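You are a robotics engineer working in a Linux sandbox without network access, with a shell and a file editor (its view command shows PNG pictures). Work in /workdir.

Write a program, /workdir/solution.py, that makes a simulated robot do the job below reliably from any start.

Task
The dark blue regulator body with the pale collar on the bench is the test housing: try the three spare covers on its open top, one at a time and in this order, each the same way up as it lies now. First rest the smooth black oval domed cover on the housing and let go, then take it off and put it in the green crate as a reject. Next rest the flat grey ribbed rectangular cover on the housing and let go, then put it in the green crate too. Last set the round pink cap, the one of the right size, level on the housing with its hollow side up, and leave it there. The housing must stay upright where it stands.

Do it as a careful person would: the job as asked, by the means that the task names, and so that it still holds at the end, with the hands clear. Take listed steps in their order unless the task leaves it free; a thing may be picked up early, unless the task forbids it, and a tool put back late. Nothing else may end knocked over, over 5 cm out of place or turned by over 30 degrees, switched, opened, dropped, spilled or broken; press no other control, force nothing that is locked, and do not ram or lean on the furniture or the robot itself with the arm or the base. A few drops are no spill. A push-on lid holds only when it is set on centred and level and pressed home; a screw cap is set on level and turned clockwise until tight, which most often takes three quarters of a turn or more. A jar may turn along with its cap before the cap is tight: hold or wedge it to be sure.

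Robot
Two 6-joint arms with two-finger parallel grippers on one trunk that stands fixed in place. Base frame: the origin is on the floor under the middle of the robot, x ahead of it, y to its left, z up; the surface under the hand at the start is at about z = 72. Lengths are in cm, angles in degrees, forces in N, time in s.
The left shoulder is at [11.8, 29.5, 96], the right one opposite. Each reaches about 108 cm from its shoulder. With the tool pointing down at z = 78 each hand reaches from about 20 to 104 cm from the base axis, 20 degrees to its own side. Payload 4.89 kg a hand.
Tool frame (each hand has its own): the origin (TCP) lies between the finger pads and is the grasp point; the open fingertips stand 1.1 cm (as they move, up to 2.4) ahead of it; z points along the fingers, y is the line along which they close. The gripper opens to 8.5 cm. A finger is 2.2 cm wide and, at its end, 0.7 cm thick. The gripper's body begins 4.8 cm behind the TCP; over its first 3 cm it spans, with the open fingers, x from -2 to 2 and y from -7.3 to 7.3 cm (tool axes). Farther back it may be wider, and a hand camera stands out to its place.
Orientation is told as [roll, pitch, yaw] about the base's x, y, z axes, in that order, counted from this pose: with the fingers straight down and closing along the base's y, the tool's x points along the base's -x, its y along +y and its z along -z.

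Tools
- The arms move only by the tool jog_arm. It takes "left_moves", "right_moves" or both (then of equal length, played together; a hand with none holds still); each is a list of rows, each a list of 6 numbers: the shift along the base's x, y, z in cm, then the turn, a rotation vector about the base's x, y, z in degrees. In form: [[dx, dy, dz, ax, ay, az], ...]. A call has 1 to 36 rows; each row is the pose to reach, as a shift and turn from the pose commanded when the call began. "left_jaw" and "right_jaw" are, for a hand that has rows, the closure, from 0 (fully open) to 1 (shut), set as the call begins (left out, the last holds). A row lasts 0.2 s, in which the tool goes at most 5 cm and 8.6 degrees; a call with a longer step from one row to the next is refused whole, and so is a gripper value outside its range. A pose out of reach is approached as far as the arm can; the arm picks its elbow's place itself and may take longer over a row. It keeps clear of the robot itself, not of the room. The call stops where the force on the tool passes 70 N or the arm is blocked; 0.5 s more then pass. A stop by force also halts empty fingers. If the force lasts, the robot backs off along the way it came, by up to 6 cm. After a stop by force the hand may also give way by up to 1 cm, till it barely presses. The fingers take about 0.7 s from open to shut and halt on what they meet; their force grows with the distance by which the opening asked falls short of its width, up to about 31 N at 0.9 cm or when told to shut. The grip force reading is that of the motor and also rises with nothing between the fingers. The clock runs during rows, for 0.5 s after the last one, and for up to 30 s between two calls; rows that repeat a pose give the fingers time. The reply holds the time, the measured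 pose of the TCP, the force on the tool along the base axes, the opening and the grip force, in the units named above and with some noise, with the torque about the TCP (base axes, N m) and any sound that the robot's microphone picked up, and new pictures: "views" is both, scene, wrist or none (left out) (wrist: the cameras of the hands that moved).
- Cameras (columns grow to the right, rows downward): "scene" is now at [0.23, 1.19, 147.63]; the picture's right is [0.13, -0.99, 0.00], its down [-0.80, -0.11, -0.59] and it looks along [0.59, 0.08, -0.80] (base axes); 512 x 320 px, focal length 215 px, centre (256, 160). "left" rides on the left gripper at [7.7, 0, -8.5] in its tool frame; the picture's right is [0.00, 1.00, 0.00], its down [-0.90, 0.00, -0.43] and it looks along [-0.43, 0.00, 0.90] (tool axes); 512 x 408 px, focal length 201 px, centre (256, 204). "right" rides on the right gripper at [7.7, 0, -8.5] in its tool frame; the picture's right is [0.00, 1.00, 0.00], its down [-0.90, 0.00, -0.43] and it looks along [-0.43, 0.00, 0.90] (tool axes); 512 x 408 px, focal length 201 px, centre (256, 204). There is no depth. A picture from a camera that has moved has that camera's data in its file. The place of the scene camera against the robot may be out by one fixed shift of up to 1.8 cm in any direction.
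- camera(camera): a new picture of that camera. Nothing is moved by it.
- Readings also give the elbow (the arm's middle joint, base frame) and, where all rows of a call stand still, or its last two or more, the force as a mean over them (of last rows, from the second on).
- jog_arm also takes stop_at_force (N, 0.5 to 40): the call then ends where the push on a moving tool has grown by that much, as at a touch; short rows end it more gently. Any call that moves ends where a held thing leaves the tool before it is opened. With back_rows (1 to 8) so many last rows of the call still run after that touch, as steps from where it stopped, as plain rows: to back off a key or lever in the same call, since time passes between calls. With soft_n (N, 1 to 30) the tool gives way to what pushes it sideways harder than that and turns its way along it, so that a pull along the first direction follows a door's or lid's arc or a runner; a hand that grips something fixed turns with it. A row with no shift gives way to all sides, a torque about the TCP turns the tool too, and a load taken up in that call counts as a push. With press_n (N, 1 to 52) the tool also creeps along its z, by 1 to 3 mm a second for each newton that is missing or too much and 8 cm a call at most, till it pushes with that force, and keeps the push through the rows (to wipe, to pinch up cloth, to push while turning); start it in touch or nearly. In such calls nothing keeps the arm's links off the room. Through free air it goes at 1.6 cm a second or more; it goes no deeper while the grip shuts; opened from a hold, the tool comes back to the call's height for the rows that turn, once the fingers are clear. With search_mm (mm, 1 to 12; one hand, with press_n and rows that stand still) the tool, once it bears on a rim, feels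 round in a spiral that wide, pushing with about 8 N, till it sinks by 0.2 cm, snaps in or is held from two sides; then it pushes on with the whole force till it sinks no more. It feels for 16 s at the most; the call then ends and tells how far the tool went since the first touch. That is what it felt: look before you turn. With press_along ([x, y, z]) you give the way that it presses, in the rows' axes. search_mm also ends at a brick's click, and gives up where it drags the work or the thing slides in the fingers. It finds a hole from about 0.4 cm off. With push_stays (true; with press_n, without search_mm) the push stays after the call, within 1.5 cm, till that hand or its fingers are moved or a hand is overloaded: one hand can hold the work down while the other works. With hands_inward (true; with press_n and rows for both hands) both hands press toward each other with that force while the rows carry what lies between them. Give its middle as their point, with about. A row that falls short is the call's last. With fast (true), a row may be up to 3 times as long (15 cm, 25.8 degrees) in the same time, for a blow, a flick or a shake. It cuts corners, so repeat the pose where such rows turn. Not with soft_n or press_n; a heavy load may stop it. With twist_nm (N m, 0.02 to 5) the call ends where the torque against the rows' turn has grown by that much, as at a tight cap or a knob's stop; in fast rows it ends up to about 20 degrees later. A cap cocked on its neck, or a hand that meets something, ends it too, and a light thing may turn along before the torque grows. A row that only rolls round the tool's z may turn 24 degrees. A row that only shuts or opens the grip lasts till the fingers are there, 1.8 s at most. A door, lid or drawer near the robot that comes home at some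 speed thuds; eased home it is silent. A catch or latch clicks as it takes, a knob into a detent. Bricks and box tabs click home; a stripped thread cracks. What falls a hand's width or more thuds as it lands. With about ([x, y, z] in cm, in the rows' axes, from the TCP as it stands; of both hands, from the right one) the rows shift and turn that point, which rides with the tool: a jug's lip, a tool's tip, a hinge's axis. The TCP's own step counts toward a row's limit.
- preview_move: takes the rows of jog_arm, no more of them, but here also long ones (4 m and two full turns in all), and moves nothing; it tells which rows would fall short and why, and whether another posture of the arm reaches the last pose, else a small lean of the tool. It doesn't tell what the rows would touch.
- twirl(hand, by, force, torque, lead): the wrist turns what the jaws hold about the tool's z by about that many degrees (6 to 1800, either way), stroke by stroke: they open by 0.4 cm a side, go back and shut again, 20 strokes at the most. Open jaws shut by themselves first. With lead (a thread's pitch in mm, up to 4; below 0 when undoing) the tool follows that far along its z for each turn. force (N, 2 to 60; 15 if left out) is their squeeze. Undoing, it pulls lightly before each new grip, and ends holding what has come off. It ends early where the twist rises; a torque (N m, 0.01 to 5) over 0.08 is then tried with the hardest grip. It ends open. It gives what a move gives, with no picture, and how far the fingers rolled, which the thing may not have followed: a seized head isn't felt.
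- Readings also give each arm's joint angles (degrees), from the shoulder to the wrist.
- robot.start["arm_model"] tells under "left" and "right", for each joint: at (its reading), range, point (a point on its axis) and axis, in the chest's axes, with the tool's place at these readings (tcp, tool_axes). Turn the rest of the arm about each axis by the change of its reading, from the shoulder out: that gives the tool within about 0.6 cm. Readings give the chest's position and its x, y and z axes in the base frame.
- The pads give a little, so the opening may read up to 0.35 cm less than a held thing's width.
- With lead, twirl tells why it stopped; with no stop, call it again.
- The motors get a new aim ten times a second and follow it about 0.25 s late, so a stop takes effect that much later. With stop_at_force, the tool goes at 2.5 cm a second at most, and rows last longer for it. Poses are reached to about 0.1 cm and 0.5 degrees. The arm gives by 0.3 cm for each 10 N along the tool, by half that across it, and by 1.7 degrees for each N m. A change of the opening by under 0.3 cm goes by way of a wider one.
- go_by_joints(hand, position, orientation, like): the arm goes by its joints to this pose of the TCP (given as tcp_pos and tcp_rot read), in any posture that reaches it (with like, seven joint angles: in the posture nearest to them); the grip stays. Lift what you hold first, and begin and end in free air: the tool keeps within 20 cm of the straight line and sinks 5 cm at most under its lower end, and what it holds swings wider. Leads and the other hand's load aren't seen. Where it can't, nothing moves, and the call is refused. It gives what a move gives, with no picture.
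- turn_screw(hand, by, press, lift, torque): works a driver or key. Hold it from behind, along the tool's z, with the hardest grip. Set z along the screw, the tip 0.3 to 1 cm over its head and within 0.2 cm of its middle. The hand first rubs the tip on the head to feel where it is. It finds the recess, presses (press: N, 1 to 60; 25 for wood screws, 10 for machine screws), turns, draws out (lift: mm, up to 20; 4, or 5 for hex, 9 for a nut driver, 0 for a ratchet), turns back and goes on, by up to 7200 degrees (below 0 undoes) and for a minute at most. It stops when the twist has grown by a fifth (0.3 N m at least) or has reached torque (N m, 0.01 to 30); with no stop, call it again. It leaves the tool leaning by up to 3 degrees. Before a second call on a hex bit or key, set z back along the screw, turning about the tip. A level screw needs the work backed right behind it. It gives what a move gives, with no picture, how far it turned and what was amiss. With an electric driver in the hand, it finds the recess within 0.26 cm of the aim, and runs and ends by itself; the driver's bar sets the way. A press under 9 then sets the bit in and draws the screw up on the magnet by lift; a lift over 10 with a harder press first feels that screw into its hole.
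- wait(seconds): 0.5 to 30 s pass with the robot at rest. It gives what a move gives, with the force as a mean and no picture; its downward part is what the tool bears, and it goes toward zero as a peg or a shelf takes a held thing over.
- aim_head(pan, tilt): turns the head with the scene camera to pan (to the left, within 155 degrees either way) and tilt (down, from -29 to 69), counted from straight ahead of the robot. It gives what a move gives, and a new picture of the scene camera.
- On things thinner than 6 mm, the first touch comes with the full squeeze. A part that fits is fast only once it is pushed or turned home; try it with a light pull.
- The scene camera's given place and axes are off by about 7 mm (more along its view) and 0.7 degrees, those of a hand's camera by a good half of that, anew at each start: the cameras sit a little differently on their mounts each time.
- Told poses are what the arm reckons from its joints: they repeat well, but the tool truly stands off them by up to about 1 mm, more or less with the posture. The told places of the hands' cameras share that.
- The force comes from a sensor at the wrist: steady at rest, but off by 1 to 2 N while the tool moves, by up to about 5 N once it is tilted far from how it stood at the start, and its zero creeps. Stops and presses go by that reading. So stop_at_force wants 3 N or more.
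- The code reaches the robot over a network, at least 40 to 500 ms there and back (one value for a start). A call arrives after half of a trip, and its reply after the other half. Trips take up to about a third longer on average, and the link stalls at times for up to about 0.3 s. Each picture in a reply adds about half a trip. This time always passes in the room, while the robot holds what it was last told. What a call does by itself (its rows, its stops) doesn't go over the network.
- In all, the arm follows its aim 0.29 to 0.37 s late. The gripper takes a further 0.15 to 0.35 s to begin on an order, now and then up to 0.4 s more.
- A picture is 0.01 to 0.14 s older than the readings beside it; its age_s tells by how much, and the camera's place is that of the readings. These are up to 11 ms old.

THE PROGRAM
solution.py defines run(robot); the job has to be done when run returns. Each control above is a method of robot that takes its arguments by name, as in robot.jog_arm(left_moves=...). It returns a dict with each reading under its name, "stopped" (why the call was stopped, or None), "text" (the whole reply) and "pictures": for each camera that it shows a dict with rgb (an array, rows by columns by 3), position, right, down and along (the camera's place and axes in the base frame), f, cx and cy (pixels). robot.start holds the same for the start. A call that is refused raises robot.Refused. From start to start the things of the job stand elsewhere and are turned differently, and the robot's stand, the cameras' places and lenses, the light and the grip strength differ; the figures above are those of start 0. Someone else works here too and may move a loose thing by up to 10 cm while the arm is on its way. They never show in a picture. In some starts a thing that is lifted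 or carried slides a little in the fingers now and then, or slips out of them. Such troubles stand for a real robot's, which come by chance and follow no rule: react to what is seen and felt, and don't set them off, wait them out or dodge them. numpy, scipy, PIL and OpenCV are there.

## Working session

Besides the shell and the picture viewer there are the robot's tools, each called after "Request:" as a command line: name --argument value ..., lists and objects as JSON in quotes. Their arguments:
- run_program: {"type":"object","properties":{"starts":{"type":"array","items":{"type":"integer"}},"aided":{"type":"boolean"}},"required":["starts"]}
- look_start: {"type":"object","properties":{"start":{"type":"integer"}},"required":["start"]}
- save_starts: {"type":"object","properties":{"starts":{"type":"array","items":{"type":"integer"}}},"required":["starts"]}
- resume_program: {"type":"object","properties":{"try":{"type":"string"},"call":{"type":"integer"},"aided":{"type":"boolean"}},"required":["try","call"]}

Start 0 reads:
time_s: 0.0
left_tcp_pos: [53.03, 49.05, 114.29]
left_tcp_rot: [0.0, 0.0, 0.1]
left_ft_force: [0.0, 0.0, 0.0]
left_torque: [0.0, 0.0, 0.0]
left_finger_gap: 8.51
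left_grasp_force: 0.1
left_joint angles: [-24.9, -4.8, 0.0, 94.6, 89.8, 90.0, -24.8]
left_elbow: [3.1, 39.89, 138.37]
right_tcp_pos: [46.85, -7.43, 113.48]
right_tcp_rot: [0.0, 0.0, -0.1]
right_ft_force: [0.0, 0.0, 0.0]
right_torque: [0.0, 0.0, 0.0]
right_finger_gap: 8.51
right_grasp_force: 0.0
right_joint angles: [25.8, 3.5, 0.0, 87.5, 91.0, 90.0, 25.8]
right_elbow: [8.09, -40.19, 138.39]
chest position: [0.02, -0.0, 96.01]
chest axes: [[1.0, 0.0, 0.0], [0.0, 1.0, 0.0], [0.0, 0.0, 1.0]]
head pan, tilt: [7.7, 53.6]
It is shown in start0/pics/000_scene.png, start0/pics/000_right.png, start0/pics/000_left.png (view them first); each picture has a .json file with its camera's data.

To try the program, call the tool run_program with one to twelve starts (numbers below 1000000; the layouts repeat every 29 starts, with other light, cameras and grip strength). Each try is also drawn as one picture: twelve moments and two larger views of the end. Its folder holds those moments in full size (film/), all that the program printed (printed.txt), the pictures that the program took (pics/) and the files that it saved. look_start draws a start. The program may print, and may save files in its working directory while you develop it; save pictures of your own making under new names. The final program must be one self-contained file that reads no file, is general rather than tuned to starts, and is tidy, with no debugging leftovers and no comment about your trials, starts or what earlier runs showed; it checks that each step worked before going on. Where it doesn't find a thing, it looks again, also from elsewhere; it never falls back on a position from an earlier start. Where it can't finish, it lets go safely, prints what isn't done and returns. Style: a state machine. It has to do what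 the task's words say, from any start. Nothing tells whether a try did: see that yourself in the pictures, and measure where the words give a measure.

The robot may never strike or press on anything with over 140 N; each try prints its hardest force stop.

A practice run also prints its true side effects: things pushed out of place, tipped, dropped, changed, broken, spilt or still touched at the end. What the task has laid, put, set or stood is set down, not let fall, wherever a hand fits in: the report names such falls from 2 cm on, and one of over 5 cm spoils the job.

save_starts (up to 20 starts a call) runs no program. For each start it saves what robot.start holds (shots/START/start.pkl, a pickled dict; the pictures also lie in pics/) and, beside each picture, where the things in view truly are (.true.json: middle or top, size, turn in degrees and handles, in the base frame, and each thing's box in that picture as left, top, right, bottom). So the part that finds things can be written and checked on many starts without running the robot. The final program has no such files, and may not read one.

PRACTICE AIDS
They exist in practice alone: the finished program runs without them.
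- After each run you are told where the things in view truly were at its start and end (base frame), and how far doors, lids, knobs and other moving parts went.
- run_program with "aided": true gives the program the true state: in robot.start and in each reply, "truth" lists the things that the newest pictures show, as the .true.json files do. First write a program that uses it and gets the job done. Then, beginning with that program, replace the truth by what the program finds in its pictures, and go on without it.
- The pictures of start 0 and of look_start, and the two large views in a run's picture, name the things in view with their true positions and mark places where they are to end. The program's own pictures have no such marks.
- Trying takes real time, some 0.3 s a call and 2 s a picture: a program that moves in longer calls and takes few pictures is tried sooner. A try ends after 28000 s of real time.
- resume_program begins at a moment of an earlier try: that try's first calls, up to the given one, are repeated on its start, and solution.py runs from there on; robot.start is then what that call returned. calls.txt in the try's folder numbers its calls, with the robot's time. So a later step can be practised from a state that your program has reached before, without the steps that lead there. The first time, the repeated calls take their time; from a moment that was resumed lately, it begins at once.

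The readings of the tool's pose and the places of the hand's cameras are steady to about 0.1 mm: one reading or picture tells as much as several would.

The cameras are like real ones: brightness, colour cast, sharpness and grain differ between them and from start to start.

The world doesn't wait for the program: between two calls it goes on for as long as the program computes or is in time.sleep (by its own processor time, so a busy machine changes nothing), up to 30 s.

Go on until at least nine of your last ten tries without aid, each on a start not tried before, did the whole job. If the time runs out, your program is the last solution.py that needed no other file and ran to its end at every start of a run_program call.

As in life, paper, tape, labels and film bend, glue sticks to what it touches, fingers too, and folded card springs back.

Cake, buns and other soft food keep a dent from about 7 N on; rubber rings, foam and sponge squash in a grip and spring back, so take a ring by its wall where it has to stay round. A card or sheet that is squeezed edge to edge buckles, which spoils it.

```bash
cd /workdir; ls -laR . | head -50; cat start0/pics/*.json; nproc; python3 -c "import cv2, scipy, numpy; print(cv2.__version__, scipy.__version__, numpy.__version__)"; pip list 2>/dev/null
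```

```text
.:
total 16
drwxr-xr-x  4 agent agent 4096 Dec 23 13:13 .
drwxr-xr-x 22 root  root  4096 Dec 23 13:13 ..
drwxr-xr-x  2 agent agent 4096 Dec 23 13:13 pics
drwxr-xr-x  3 agent agent 4096 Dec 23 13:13 start0

./pics:
total 8
drwxr-xr-x 2 agent agent 4096 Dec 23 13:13 .
drwxr-xr-x 4 agent agent 4096 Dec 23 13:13 ..

./start0:
total 12
drwxr-xr-x 3 agent agent 4096 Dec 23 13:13 .
drwxr-xr-x 4 agent agent 4096 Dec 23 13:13 ..
drwxr-xr-x 2 agent agent 4096 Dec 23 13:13 pics

./start0/pics:
total 996
drwxr-xr-x 2 agent agent   4096 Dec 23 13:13 .
drwxr-xr-x 3 agent agent   4096 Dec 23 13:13 ..
-rw-r--r-- 1 agent agent    191 Jan  1  1970 000_left.json
-rw-r--r-- 1 agent agent 327351 Jan  1  1970 000_left.png
-rw-r--r-- 1 agent agent    194 Jan  1  1970 000_right.json
-rw-r--r-- 1 agent agent 374305 Jan  1  1970 000_right.png
-rw-r--r-- 1 agent agent    193 Jan  1  1970 000_scene.json
-rw-r--r-- 1 agent agent 294406 Jan  1  1970 000_scene.png
{"position": [45.24, 49.1, 122.72], "right": [-0.0007, 1.0, 0.0001], "down": [0.9024, 0.0006, 0.4308], "along": [0.4308, 0.0004, -0.9024], "f": 200.9, "cx": 256.0, "cy": 204.0, "age_s": 0.04}{"position": [39.1, -7.45, 122.01], "right": [0.0017, 1.0, -0.0002], "down": [0.9024, -0.0016, 0.4308], "along": [0.4308, -0.0009, -0.9024], "f": 200.9, "cx": 256.0, "cy": 204.0, "age_s": 0.037}{"position": [0.23, 1.19, 147.63], "right": [0.1331, -0.9911, 0.0], "down": [-0.7977, -0.1072, -0.5935], "along": [0.5882, 0.079, -0.8048], "f": 215.1, "cx": 256.0, "cy": 160.0, "age_s": 0.044}2
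4.12.0 1.16.1 2.3.5
```

View /workdir/start0/pics/000_scene.png

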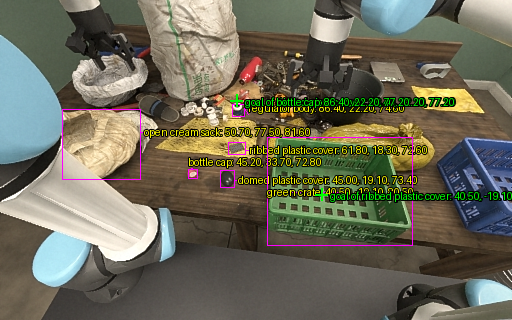

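View /workdir/start0/pics/000_right.png

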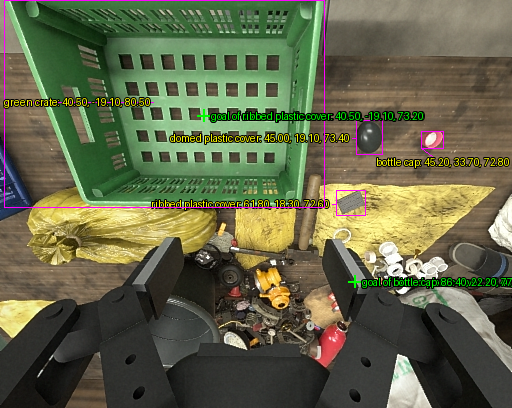

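View /workdir/start0/pics/000_left.png

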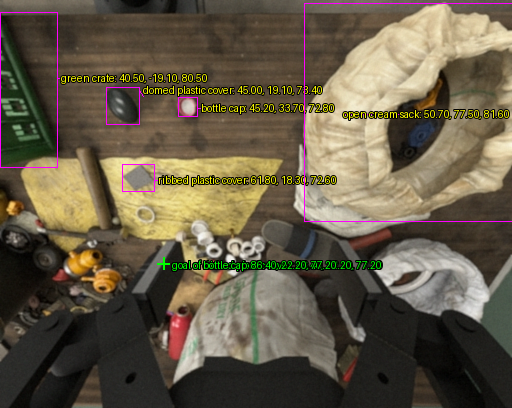

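Request:
save_starts --starts '[0,1,2,3,4,5,6,7,8,9,10,11,12,13,14,15,16,17,18,19]'

```text
shots/0: start.pkl, pics/000_scene.true.json, pics/000_right.true.json, pics/000_left.true.json
shots/1: start.pkl, pics/000_scene.true.json, pics/000_right.true.json, pics/000_left.true.json
shots/2: start.pkl, pics/000_scene.true.json, pics/000_right.true.json, pics/000_left.true.json
shots/3: start.pkl, pics/000_scene.true.json, pics/000_right.true.json, pics/000_left.true.json
shots/4: start.pkl, pics/000_scene.true.json, pics/000_right.true.json, pics/000_left.true.json
shots/5: start.pkl, pics/000_scene.true.json, pics/000_right.true.json, pics/000_left.true.json
shots/6: start.pkl, pics/000_scene.true.json, pics/000_right.true.json, pics/000_left.true.json
shots/7: start.pkl, pics/000_scene.true.json, pics/000_right.true.json, pics/000_left.true.json
shots/8: start.pkl, pics/000_scene.true.json, pics/000_right.true.json, pics/000_left.true.json
shots/9: start.pkl, pics/000_scene.true.json, pics/000_right.true.json, pics/000_left.true.json
shots/10: start.pkl, pics/000_scene.true.json, pics/000_right.true.json, pics/000_left.true.json
shots/11: start.pkl, pics/000_scene.true.json, pics/000_right.true.json, pics/000_left.true.json
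shots/12: start.pkl, pics/000_scene.true.json, pics/000_right.true.json, pics/000_left.true.json
shots/13: start.pkl, pics/000_scene.true.json, pics/000_right.true.json, pics/000_left.true.json
shots/14: start.pkl, pics/000_scene.true.json, pics/000_right.true.json, pics/000_left.true.json
shots/15: start.pkl, pics/000_scene.true.json, pics/000_right.true.json, pics/000_left.true.json
shots/16: start.pkl, pics/000_scene.true.json, pics/000_right.true.json, pics/000_left.true.json
shots/17: start.pkl, pics/000_scene.true.json, pics/000_right.true.json, pics/000_left.true.json
shots/18: start.pkl, pics/000_scene.true.json, pics/000_right.true.json, pics/000_left.true.json
shots/19: start.pkl, pics/000_scene.true.json, pics/000_right.true.json, pics/000_left.true.json
```

```bash
cd /workdir; ls shots/0 shots/0/pics; cat shots/0/pics/*.true.json; python3 -c "
import pickle
s=pickle.load(open('shots/0/start.pkl','rb'))
for k,v in s.items():
    if k!='pictures': print(k,v)
print({k:(v if k!='rgb' else v.shape) for k,v in s['pictures']['left'].items()})
"
```

```text
shots/0:
pics
start.pkl

shots/0/pics:
000_left.json
000_left.png
000_left.true.json
000_right.json
000_right.png
000_right.true.json
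000_scene.json
000_scene.png
000_scene.true.json
{"time_s": 0.0, "things": [{"name": "domed plastic cover", "centre": [45.0, 19.1, 73.4], "size": [8.0, 7.8, 2.8], "yaw": -154.0, "tilt": 0, "foot_top_z": [72.0, 74.8], "box": [106, 87, 139, 124]}, {"name": "regulator body", "centre": [86.4, 22.2, 74.6], "size": [6.2, 6.0, 4.5], "yaw": -100.0, "tilt": 0, "foot_top_z": [72.4, 76.9]}, {"name": "crate plastic", "top": [40.5, -19.1, 73.2], "size": [36.2, 26.2], "yaw": -90.0}, {"name": "ribbed plastic cover", "centre": [61.8, 18.3, 72.6], "size": [6.4, 4.8, 0.5], "yaw": -60.0, "tilt": 0, "foot_top_z": [72.4, 72.9], "box": [122, 164, 154, 191]}, {"name": "bottle cap", "centre": [45.2, 33.7, 72.8], "size": [3.8, 3.7, 1.6], "yaw": 138.0, "tilt": 0, "foot_top_z": [72.0, 73.6], "box": [178, 97, 197, 116]}, {"name": "green crate", "centre": [40.5, -19.1, 80.5], "size": [40.0, 30.0, 17.0], "yaw": -90.0, "tilt": 0, "foot_top_z": [72.0, 89.0], "handles": [[40.5, 0.4, 87.5], [40.5, -38.6, 87.5]], "box": [0, 12, 57, 167]}, {"name": "open cream sack", "centre": [50.7, 77.5, 81.6], "size": [37.8, 39.1, 19.2], "yaw": -90.0, "tilt": 0, "foot_top_z": [72.0, 91.2], "box": [304, 3, 512, 221]}]}{"time_s": 0.0, "things": [{"name": "domed plastic cover", "centre": [45.0, 19.1, 73.4], "size": [8.0, 7.8, 2.8], "yaw": -154.0, "tilt": 0, "foot_top_z": [72.0, 74.8], "box": [356, 120, 382, 154]}, {"name": "regulator body", "centre": [86.4, 22.2, 74.6], "size": [6.2, 6.0, 4.5], "yaw": -100.0, "tilt": 0, "foot_top_z": [72.4, 76.9]}, {"name": "crate plastic", "top": [40.5, -19.1, 73.2], "size": [36.2, 26.2], "yaw": -90.0}, {"name": "ribbed plastic cover", "centre": [61.8, 18.3, 72.6], "size": [6.4, 4.8, 0.5], "yaw": -60.0, "tilt": 0, "foot_top_z": [72.4, 72.9], "box": [336, 190, 365, 215]}, {"name": "bottle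 cap", "centre": [45.2, 33.7, 72.8], "size": [3.8, 3.7, 1.6], "yaw": 138.0, "tilt": 0, "foot_top_z": [72.0, 73.6], "box": [421, 131, 443, 148]}, {"name": "green crate", "centre": [40.5, -19.1, 80.5], "size": [40.0, 30.0, 17.0], "yaw": -90.0, "tilt": 0, "foot_top_z": [72.0, 89.0], "handles": [[40.5, 0.4, 87.5], [40.5, -38.6, 87.5]], "box": [4, 0, 324, 207]}, {"name": "open cream sack", "centre": [50.7, 77.5, 81.6], "size": [37.8, 39.1, 19.2], "yaw": -90.0, "tilt": 0, "foot_top_z": [72.0, 91.2]}]}{"time_s": 0.0, "things": [{"name": "domed plastic cover", "centre": [45.0, 19.1, 73.4], "size": [8.0, 7.8, 2.8], "yaw": -154.0, "tilt": 0, "foot_top_z": [72.0, 74.8], "box": [220, 170, 234, 187]}, {"name": "regulator body", "centre": [86.4, 22.2, 74.6], "size": [6.2, 6.0, 4.5], "yaw": -100.0, "tilt": 0, "foot_top_z": [72.4, 76.9], "box": [232, 104, 244, 116]}, {"name": "crate plastic", "top": [40.5, -19.1, 73.2], "size": [36.2, 26.2], "yaw": -90.0}, {"name": "ribbed plastic cover", "centre": [61.8, 18.3, 72.6], "size": [6.4, 4.8, 0.5], "yaw": -60.0, "tilt": 0, "foot_top_z": [72.4, 72.9], "box": [228, 142, 245, 154]}, {"name": "bottle cap", "centre": [45.2, 33.7, 72.8], "size": [3.8, 3.7, 1.6], "yaw": 138.0, "tilt": 0, "foot_top_z": [72.0, 73.6], "box": [188, 169, 197, 178]}, {"name": "green crate", "centre": [40.5, -19.1, 80.5], "size": [40.0, 30.0, 17.0], "yaw": -90.0, "tilt": 0, "foot_top_z": [72.0, 89.0], "handles": [[40.5, 0.4, 87.5], [40.5, -38.6, 87.5]], "box": [267, 137, 412, 245]}, {"name": "open cream sack", "centre": [50.7, 77.5, 81.6], "size": [37.8, 39.1, 19.2], "yaw": -90.0, "tilt": 0, "foot_top_z": [72.0, 91.2], "box": [62, 109, 140, 179]}]}stopped None
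text time_s: 0.0
left_tcp_pos: [53.03, 49.05, 114.29]
left_tcp_rot: [0.0, 0.0, 0.1]
left_ft_force: [0.0, 0.0, 0.0]
left_torque: [0.0, 0.0, 0.0]
left_finger_gap: 8.51
left_grasp_force: 0.1
left_joint angles: [-24.9, -4.8, 0.0, 94.6, 89.8, 90.0, -24.8]
left_elbow: [3.1, 39.89, 138.37]
right_tcp_pos: [46.85, -7.43, 113.48]
right_tcp_rot: [0.0, 0.0, -0.1]
right_ft_force: [0.0, 0.0, 0.0]
right_torque: [0.0, 0.0, 0.0]
right_finger_gap: 8.51
right_grasp_force: 0.0
right_joint angles: [25.8, 3.5, 0.0, 87.5, 91.0, 90.0, 25.8]
right_elbow: [8.09, -40.19, 138.39]
chest position: [0.02, -0.0, 96.01]
chest axes: [[1.0, 0.0, 0.0], [0.0, 1.0, 0.0], [0.0, 0.0, 1.0]]
head pan, tilt: [7.7, 53.6]
time_s 0.0
left_tcp_pos [53.03, 49.05, 114.29]
left_tcp_rot [0.0, 0.0, 0.1]
left_ft_force [0.0, 0.0, 0.0]
left_torque [0.0, 0.0, 0.0]
left_finger_gap 8.51
left_grasp_force 0.1
left_joint angles [-24.9, -4.8, 0.0, 94.6, 89.8, 90.0, -24.8]
left_elbow [3.1, 39.89, 138.37]
right_tcp_pos [46.85, -7.43, 113.48]
right_tcp_rot [0.0, 0.0, -0.1]
right_ft_force [0.0, 0.0, 0.0]
right_torque [0.0, 0.0, 0.0]
right_finger_gap 8.51
right_grasp_force 0.0
right_joint angles [25.8, 3.5, 0.0, 87.5, 91.0, 90.0, 25.8]
right_elbow [8.09, -40.19, 138.39]
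chest position [0.02, -0.0, 96.01]
chest axes [[1.0, 0.0, 0.0], [0.0, 1.0, 0.0], [0.0, 0.0, 1.0]]
head pan, tilt [7.7, 53.6]
arm_model {'left': {'at': [-24.9, -4.81, 0.0, 94.6, 89.78, 90.02, -24.83], 'range': [[-170.0, 170.0], [-95.0, 112.0], [0.0, 0.0], [2.0, 164.0], [-66.0, 273.0], [-170.0, 170.0], [-175.0, 175.0]], 'point': [[6.0, 42.0, 0.0], [11.81, 29.48, 0.0], [11.81, 29.48, 0.0], [3.06, 39.86, 42.35], [38.62, 56.37, 42.49], [43.96, 44.85, 42.49], [53.03, 49.06, 32.49]], 'axis': [[0.0, 0.0, -1.0], [-0.421, 0.9071, 0.0], [0.0, 0.0, 0.0], [-0.421, 0.9071, 0.0], [0.421, -0.9071, 0.0], [0.9071, 0.421, -0.0002], [0.0003, -0.0002, 1.0]], 'slides': [False, False, False, False, False, False, False], 'tcp': [53.03, 49.06, 18.29], 'tool_axes': [[-1.0, -0.0012, 0.0003], [-0.0012, 1.0, 0.0002], [-0.0003, 0.0002, -1.0]]}, 'right': {'at': [25.75, 3.55, 0.0, 87.52, 91.04, 90.02, 25.84], 'range': [[-170.0, 170.0], [-95.0, 112.0], [0.0, 0.0], [2.0, 164.0], [-66.0, 273.0], [-170.0, 170.0], [-175.0, 175.0]], 'point': [[6.0, -42.0, 0.0], [0.0, -29.57, 0.0], [0.0, -29.57, 0.0], [8.06, -40.23, 42.42], [43.37, -23.2, 41.69], [37.85, -11.76, 41.69], [46.85, -7.42, 31.68]], 'axis': [[0.0, 0.0, 1.0], [-0.4344, 0.9007, 0.0], [0.0, 0.0, 0.0], [-0.4344, 0.9007, 0.0], [0.4344, -0.9007, 0.0], [-0.9007, -0.4344, 0.0005], [-0.0003, -0.0005, -1.0]], 'slides': [False, False, False, False, False, False, False], 'tcp': [46.85, -7.43, 17.48], 'tool_axes': [[-1.0, 0.0016, 0.0003], [0.0016, 1.0, -0.0005], [-0.0003, -0.0005, -1.0]]}}
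{'position': array([ 45.24,  49.1 , 122.72]), 'right': array([-7.e-04,  1.e+00,  1.e-04]), 'down': array([9.024e-01, 6.000e-04, 4.308e-01]), 'along': array([ 4.308e-01,  4.000e-04, -9.024e-01]), 'f': 200.9, 'cx': 256.0, 'cy': 204.0, 'age_s': 0.04, 'rgb': (408, 512, 3)}
```

Request:
save_starts --starts '[20,21,22,23,24,25,26,27,28,29,30,31,32,33,34,35,36,37,38,39]'

```text
shots/20: start.pkl, pics/000_scene.true.json, pics/000_right.true.json, pics/000_left.true.json
shots/21: start.pkl, pics/000_scene.true.json, pics/000_right.true.json, pics/000_left.true.json
shots/22: start.pkl, pics/000_scene.true.json, pics/000_right.true.json, pics/000_left.true.json
shots/23: start.pkl, pics/000_scene.true.json, pics/000_right.true.json, pics/000_left.true.json
shots/24: start.pkl, pics/000_scene.true.json, pics/000_right.true.json, pics/000_left.true.json
shots/25: start.pkl, pics/000_scene.true.json, pics/000_right.true.json, pics/000_left.true.json
shots/26: start.pkl, pics/000_scene.true.json, pics/000_right.true.json, pics/000_left.true.json
shots/27: start.pkl, pics/000_scene.true.json, pics/000_right.true.json, pics/000_left.true.json
shots/28: start.pkl, pics/000_scene.true.json, pics/000_right.true.json, pics/000_left.true.json
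shots/29: start.pkl, pics/000_scene.true.json, pics/000_right.true.json, pics/000_left.true.json
shots/30: start.pkl, pics/000_scene.true.json, pics/000_right.true.json, pics/000_left.true.json
shots/31: start.pkl, pics/000_scene.true.json, pics/000_right.true.json, pics/000_left.true.json
shots/32: start.pkl, pics/000_scene.true.json, pics/000_right.true.json, pics/000_left.true.json
shots/33: start.pkl, pics/000_scene.true.json, pics/000_right.true.json, pics/000_left.true.json
shots/34: start.pkl, pics/000_scene.true.json, pics/000_right.true.json, pics/000_left.true.json
shots/35: start.pkl, pics/000_scene.true.json, pics/000_right.true.json, pics/000_left.true.json
shots/36: start.pkl, pics/000_scene.true.json, pics/000_right.true.json, pics/000_left.true.json
shots/37: start.pkl, pics/000_scene.true.json, pics/000_right.true.json, pics/000_left.true.json
shots/38: start.pkl, pics/000_scene.true.json, pics/000_right.true.json, pics/000_left.true.json
shots/39: start.pkl, pics/000_scene.true.json, pics/000_right.true.json, pics/000_left.true.json
```

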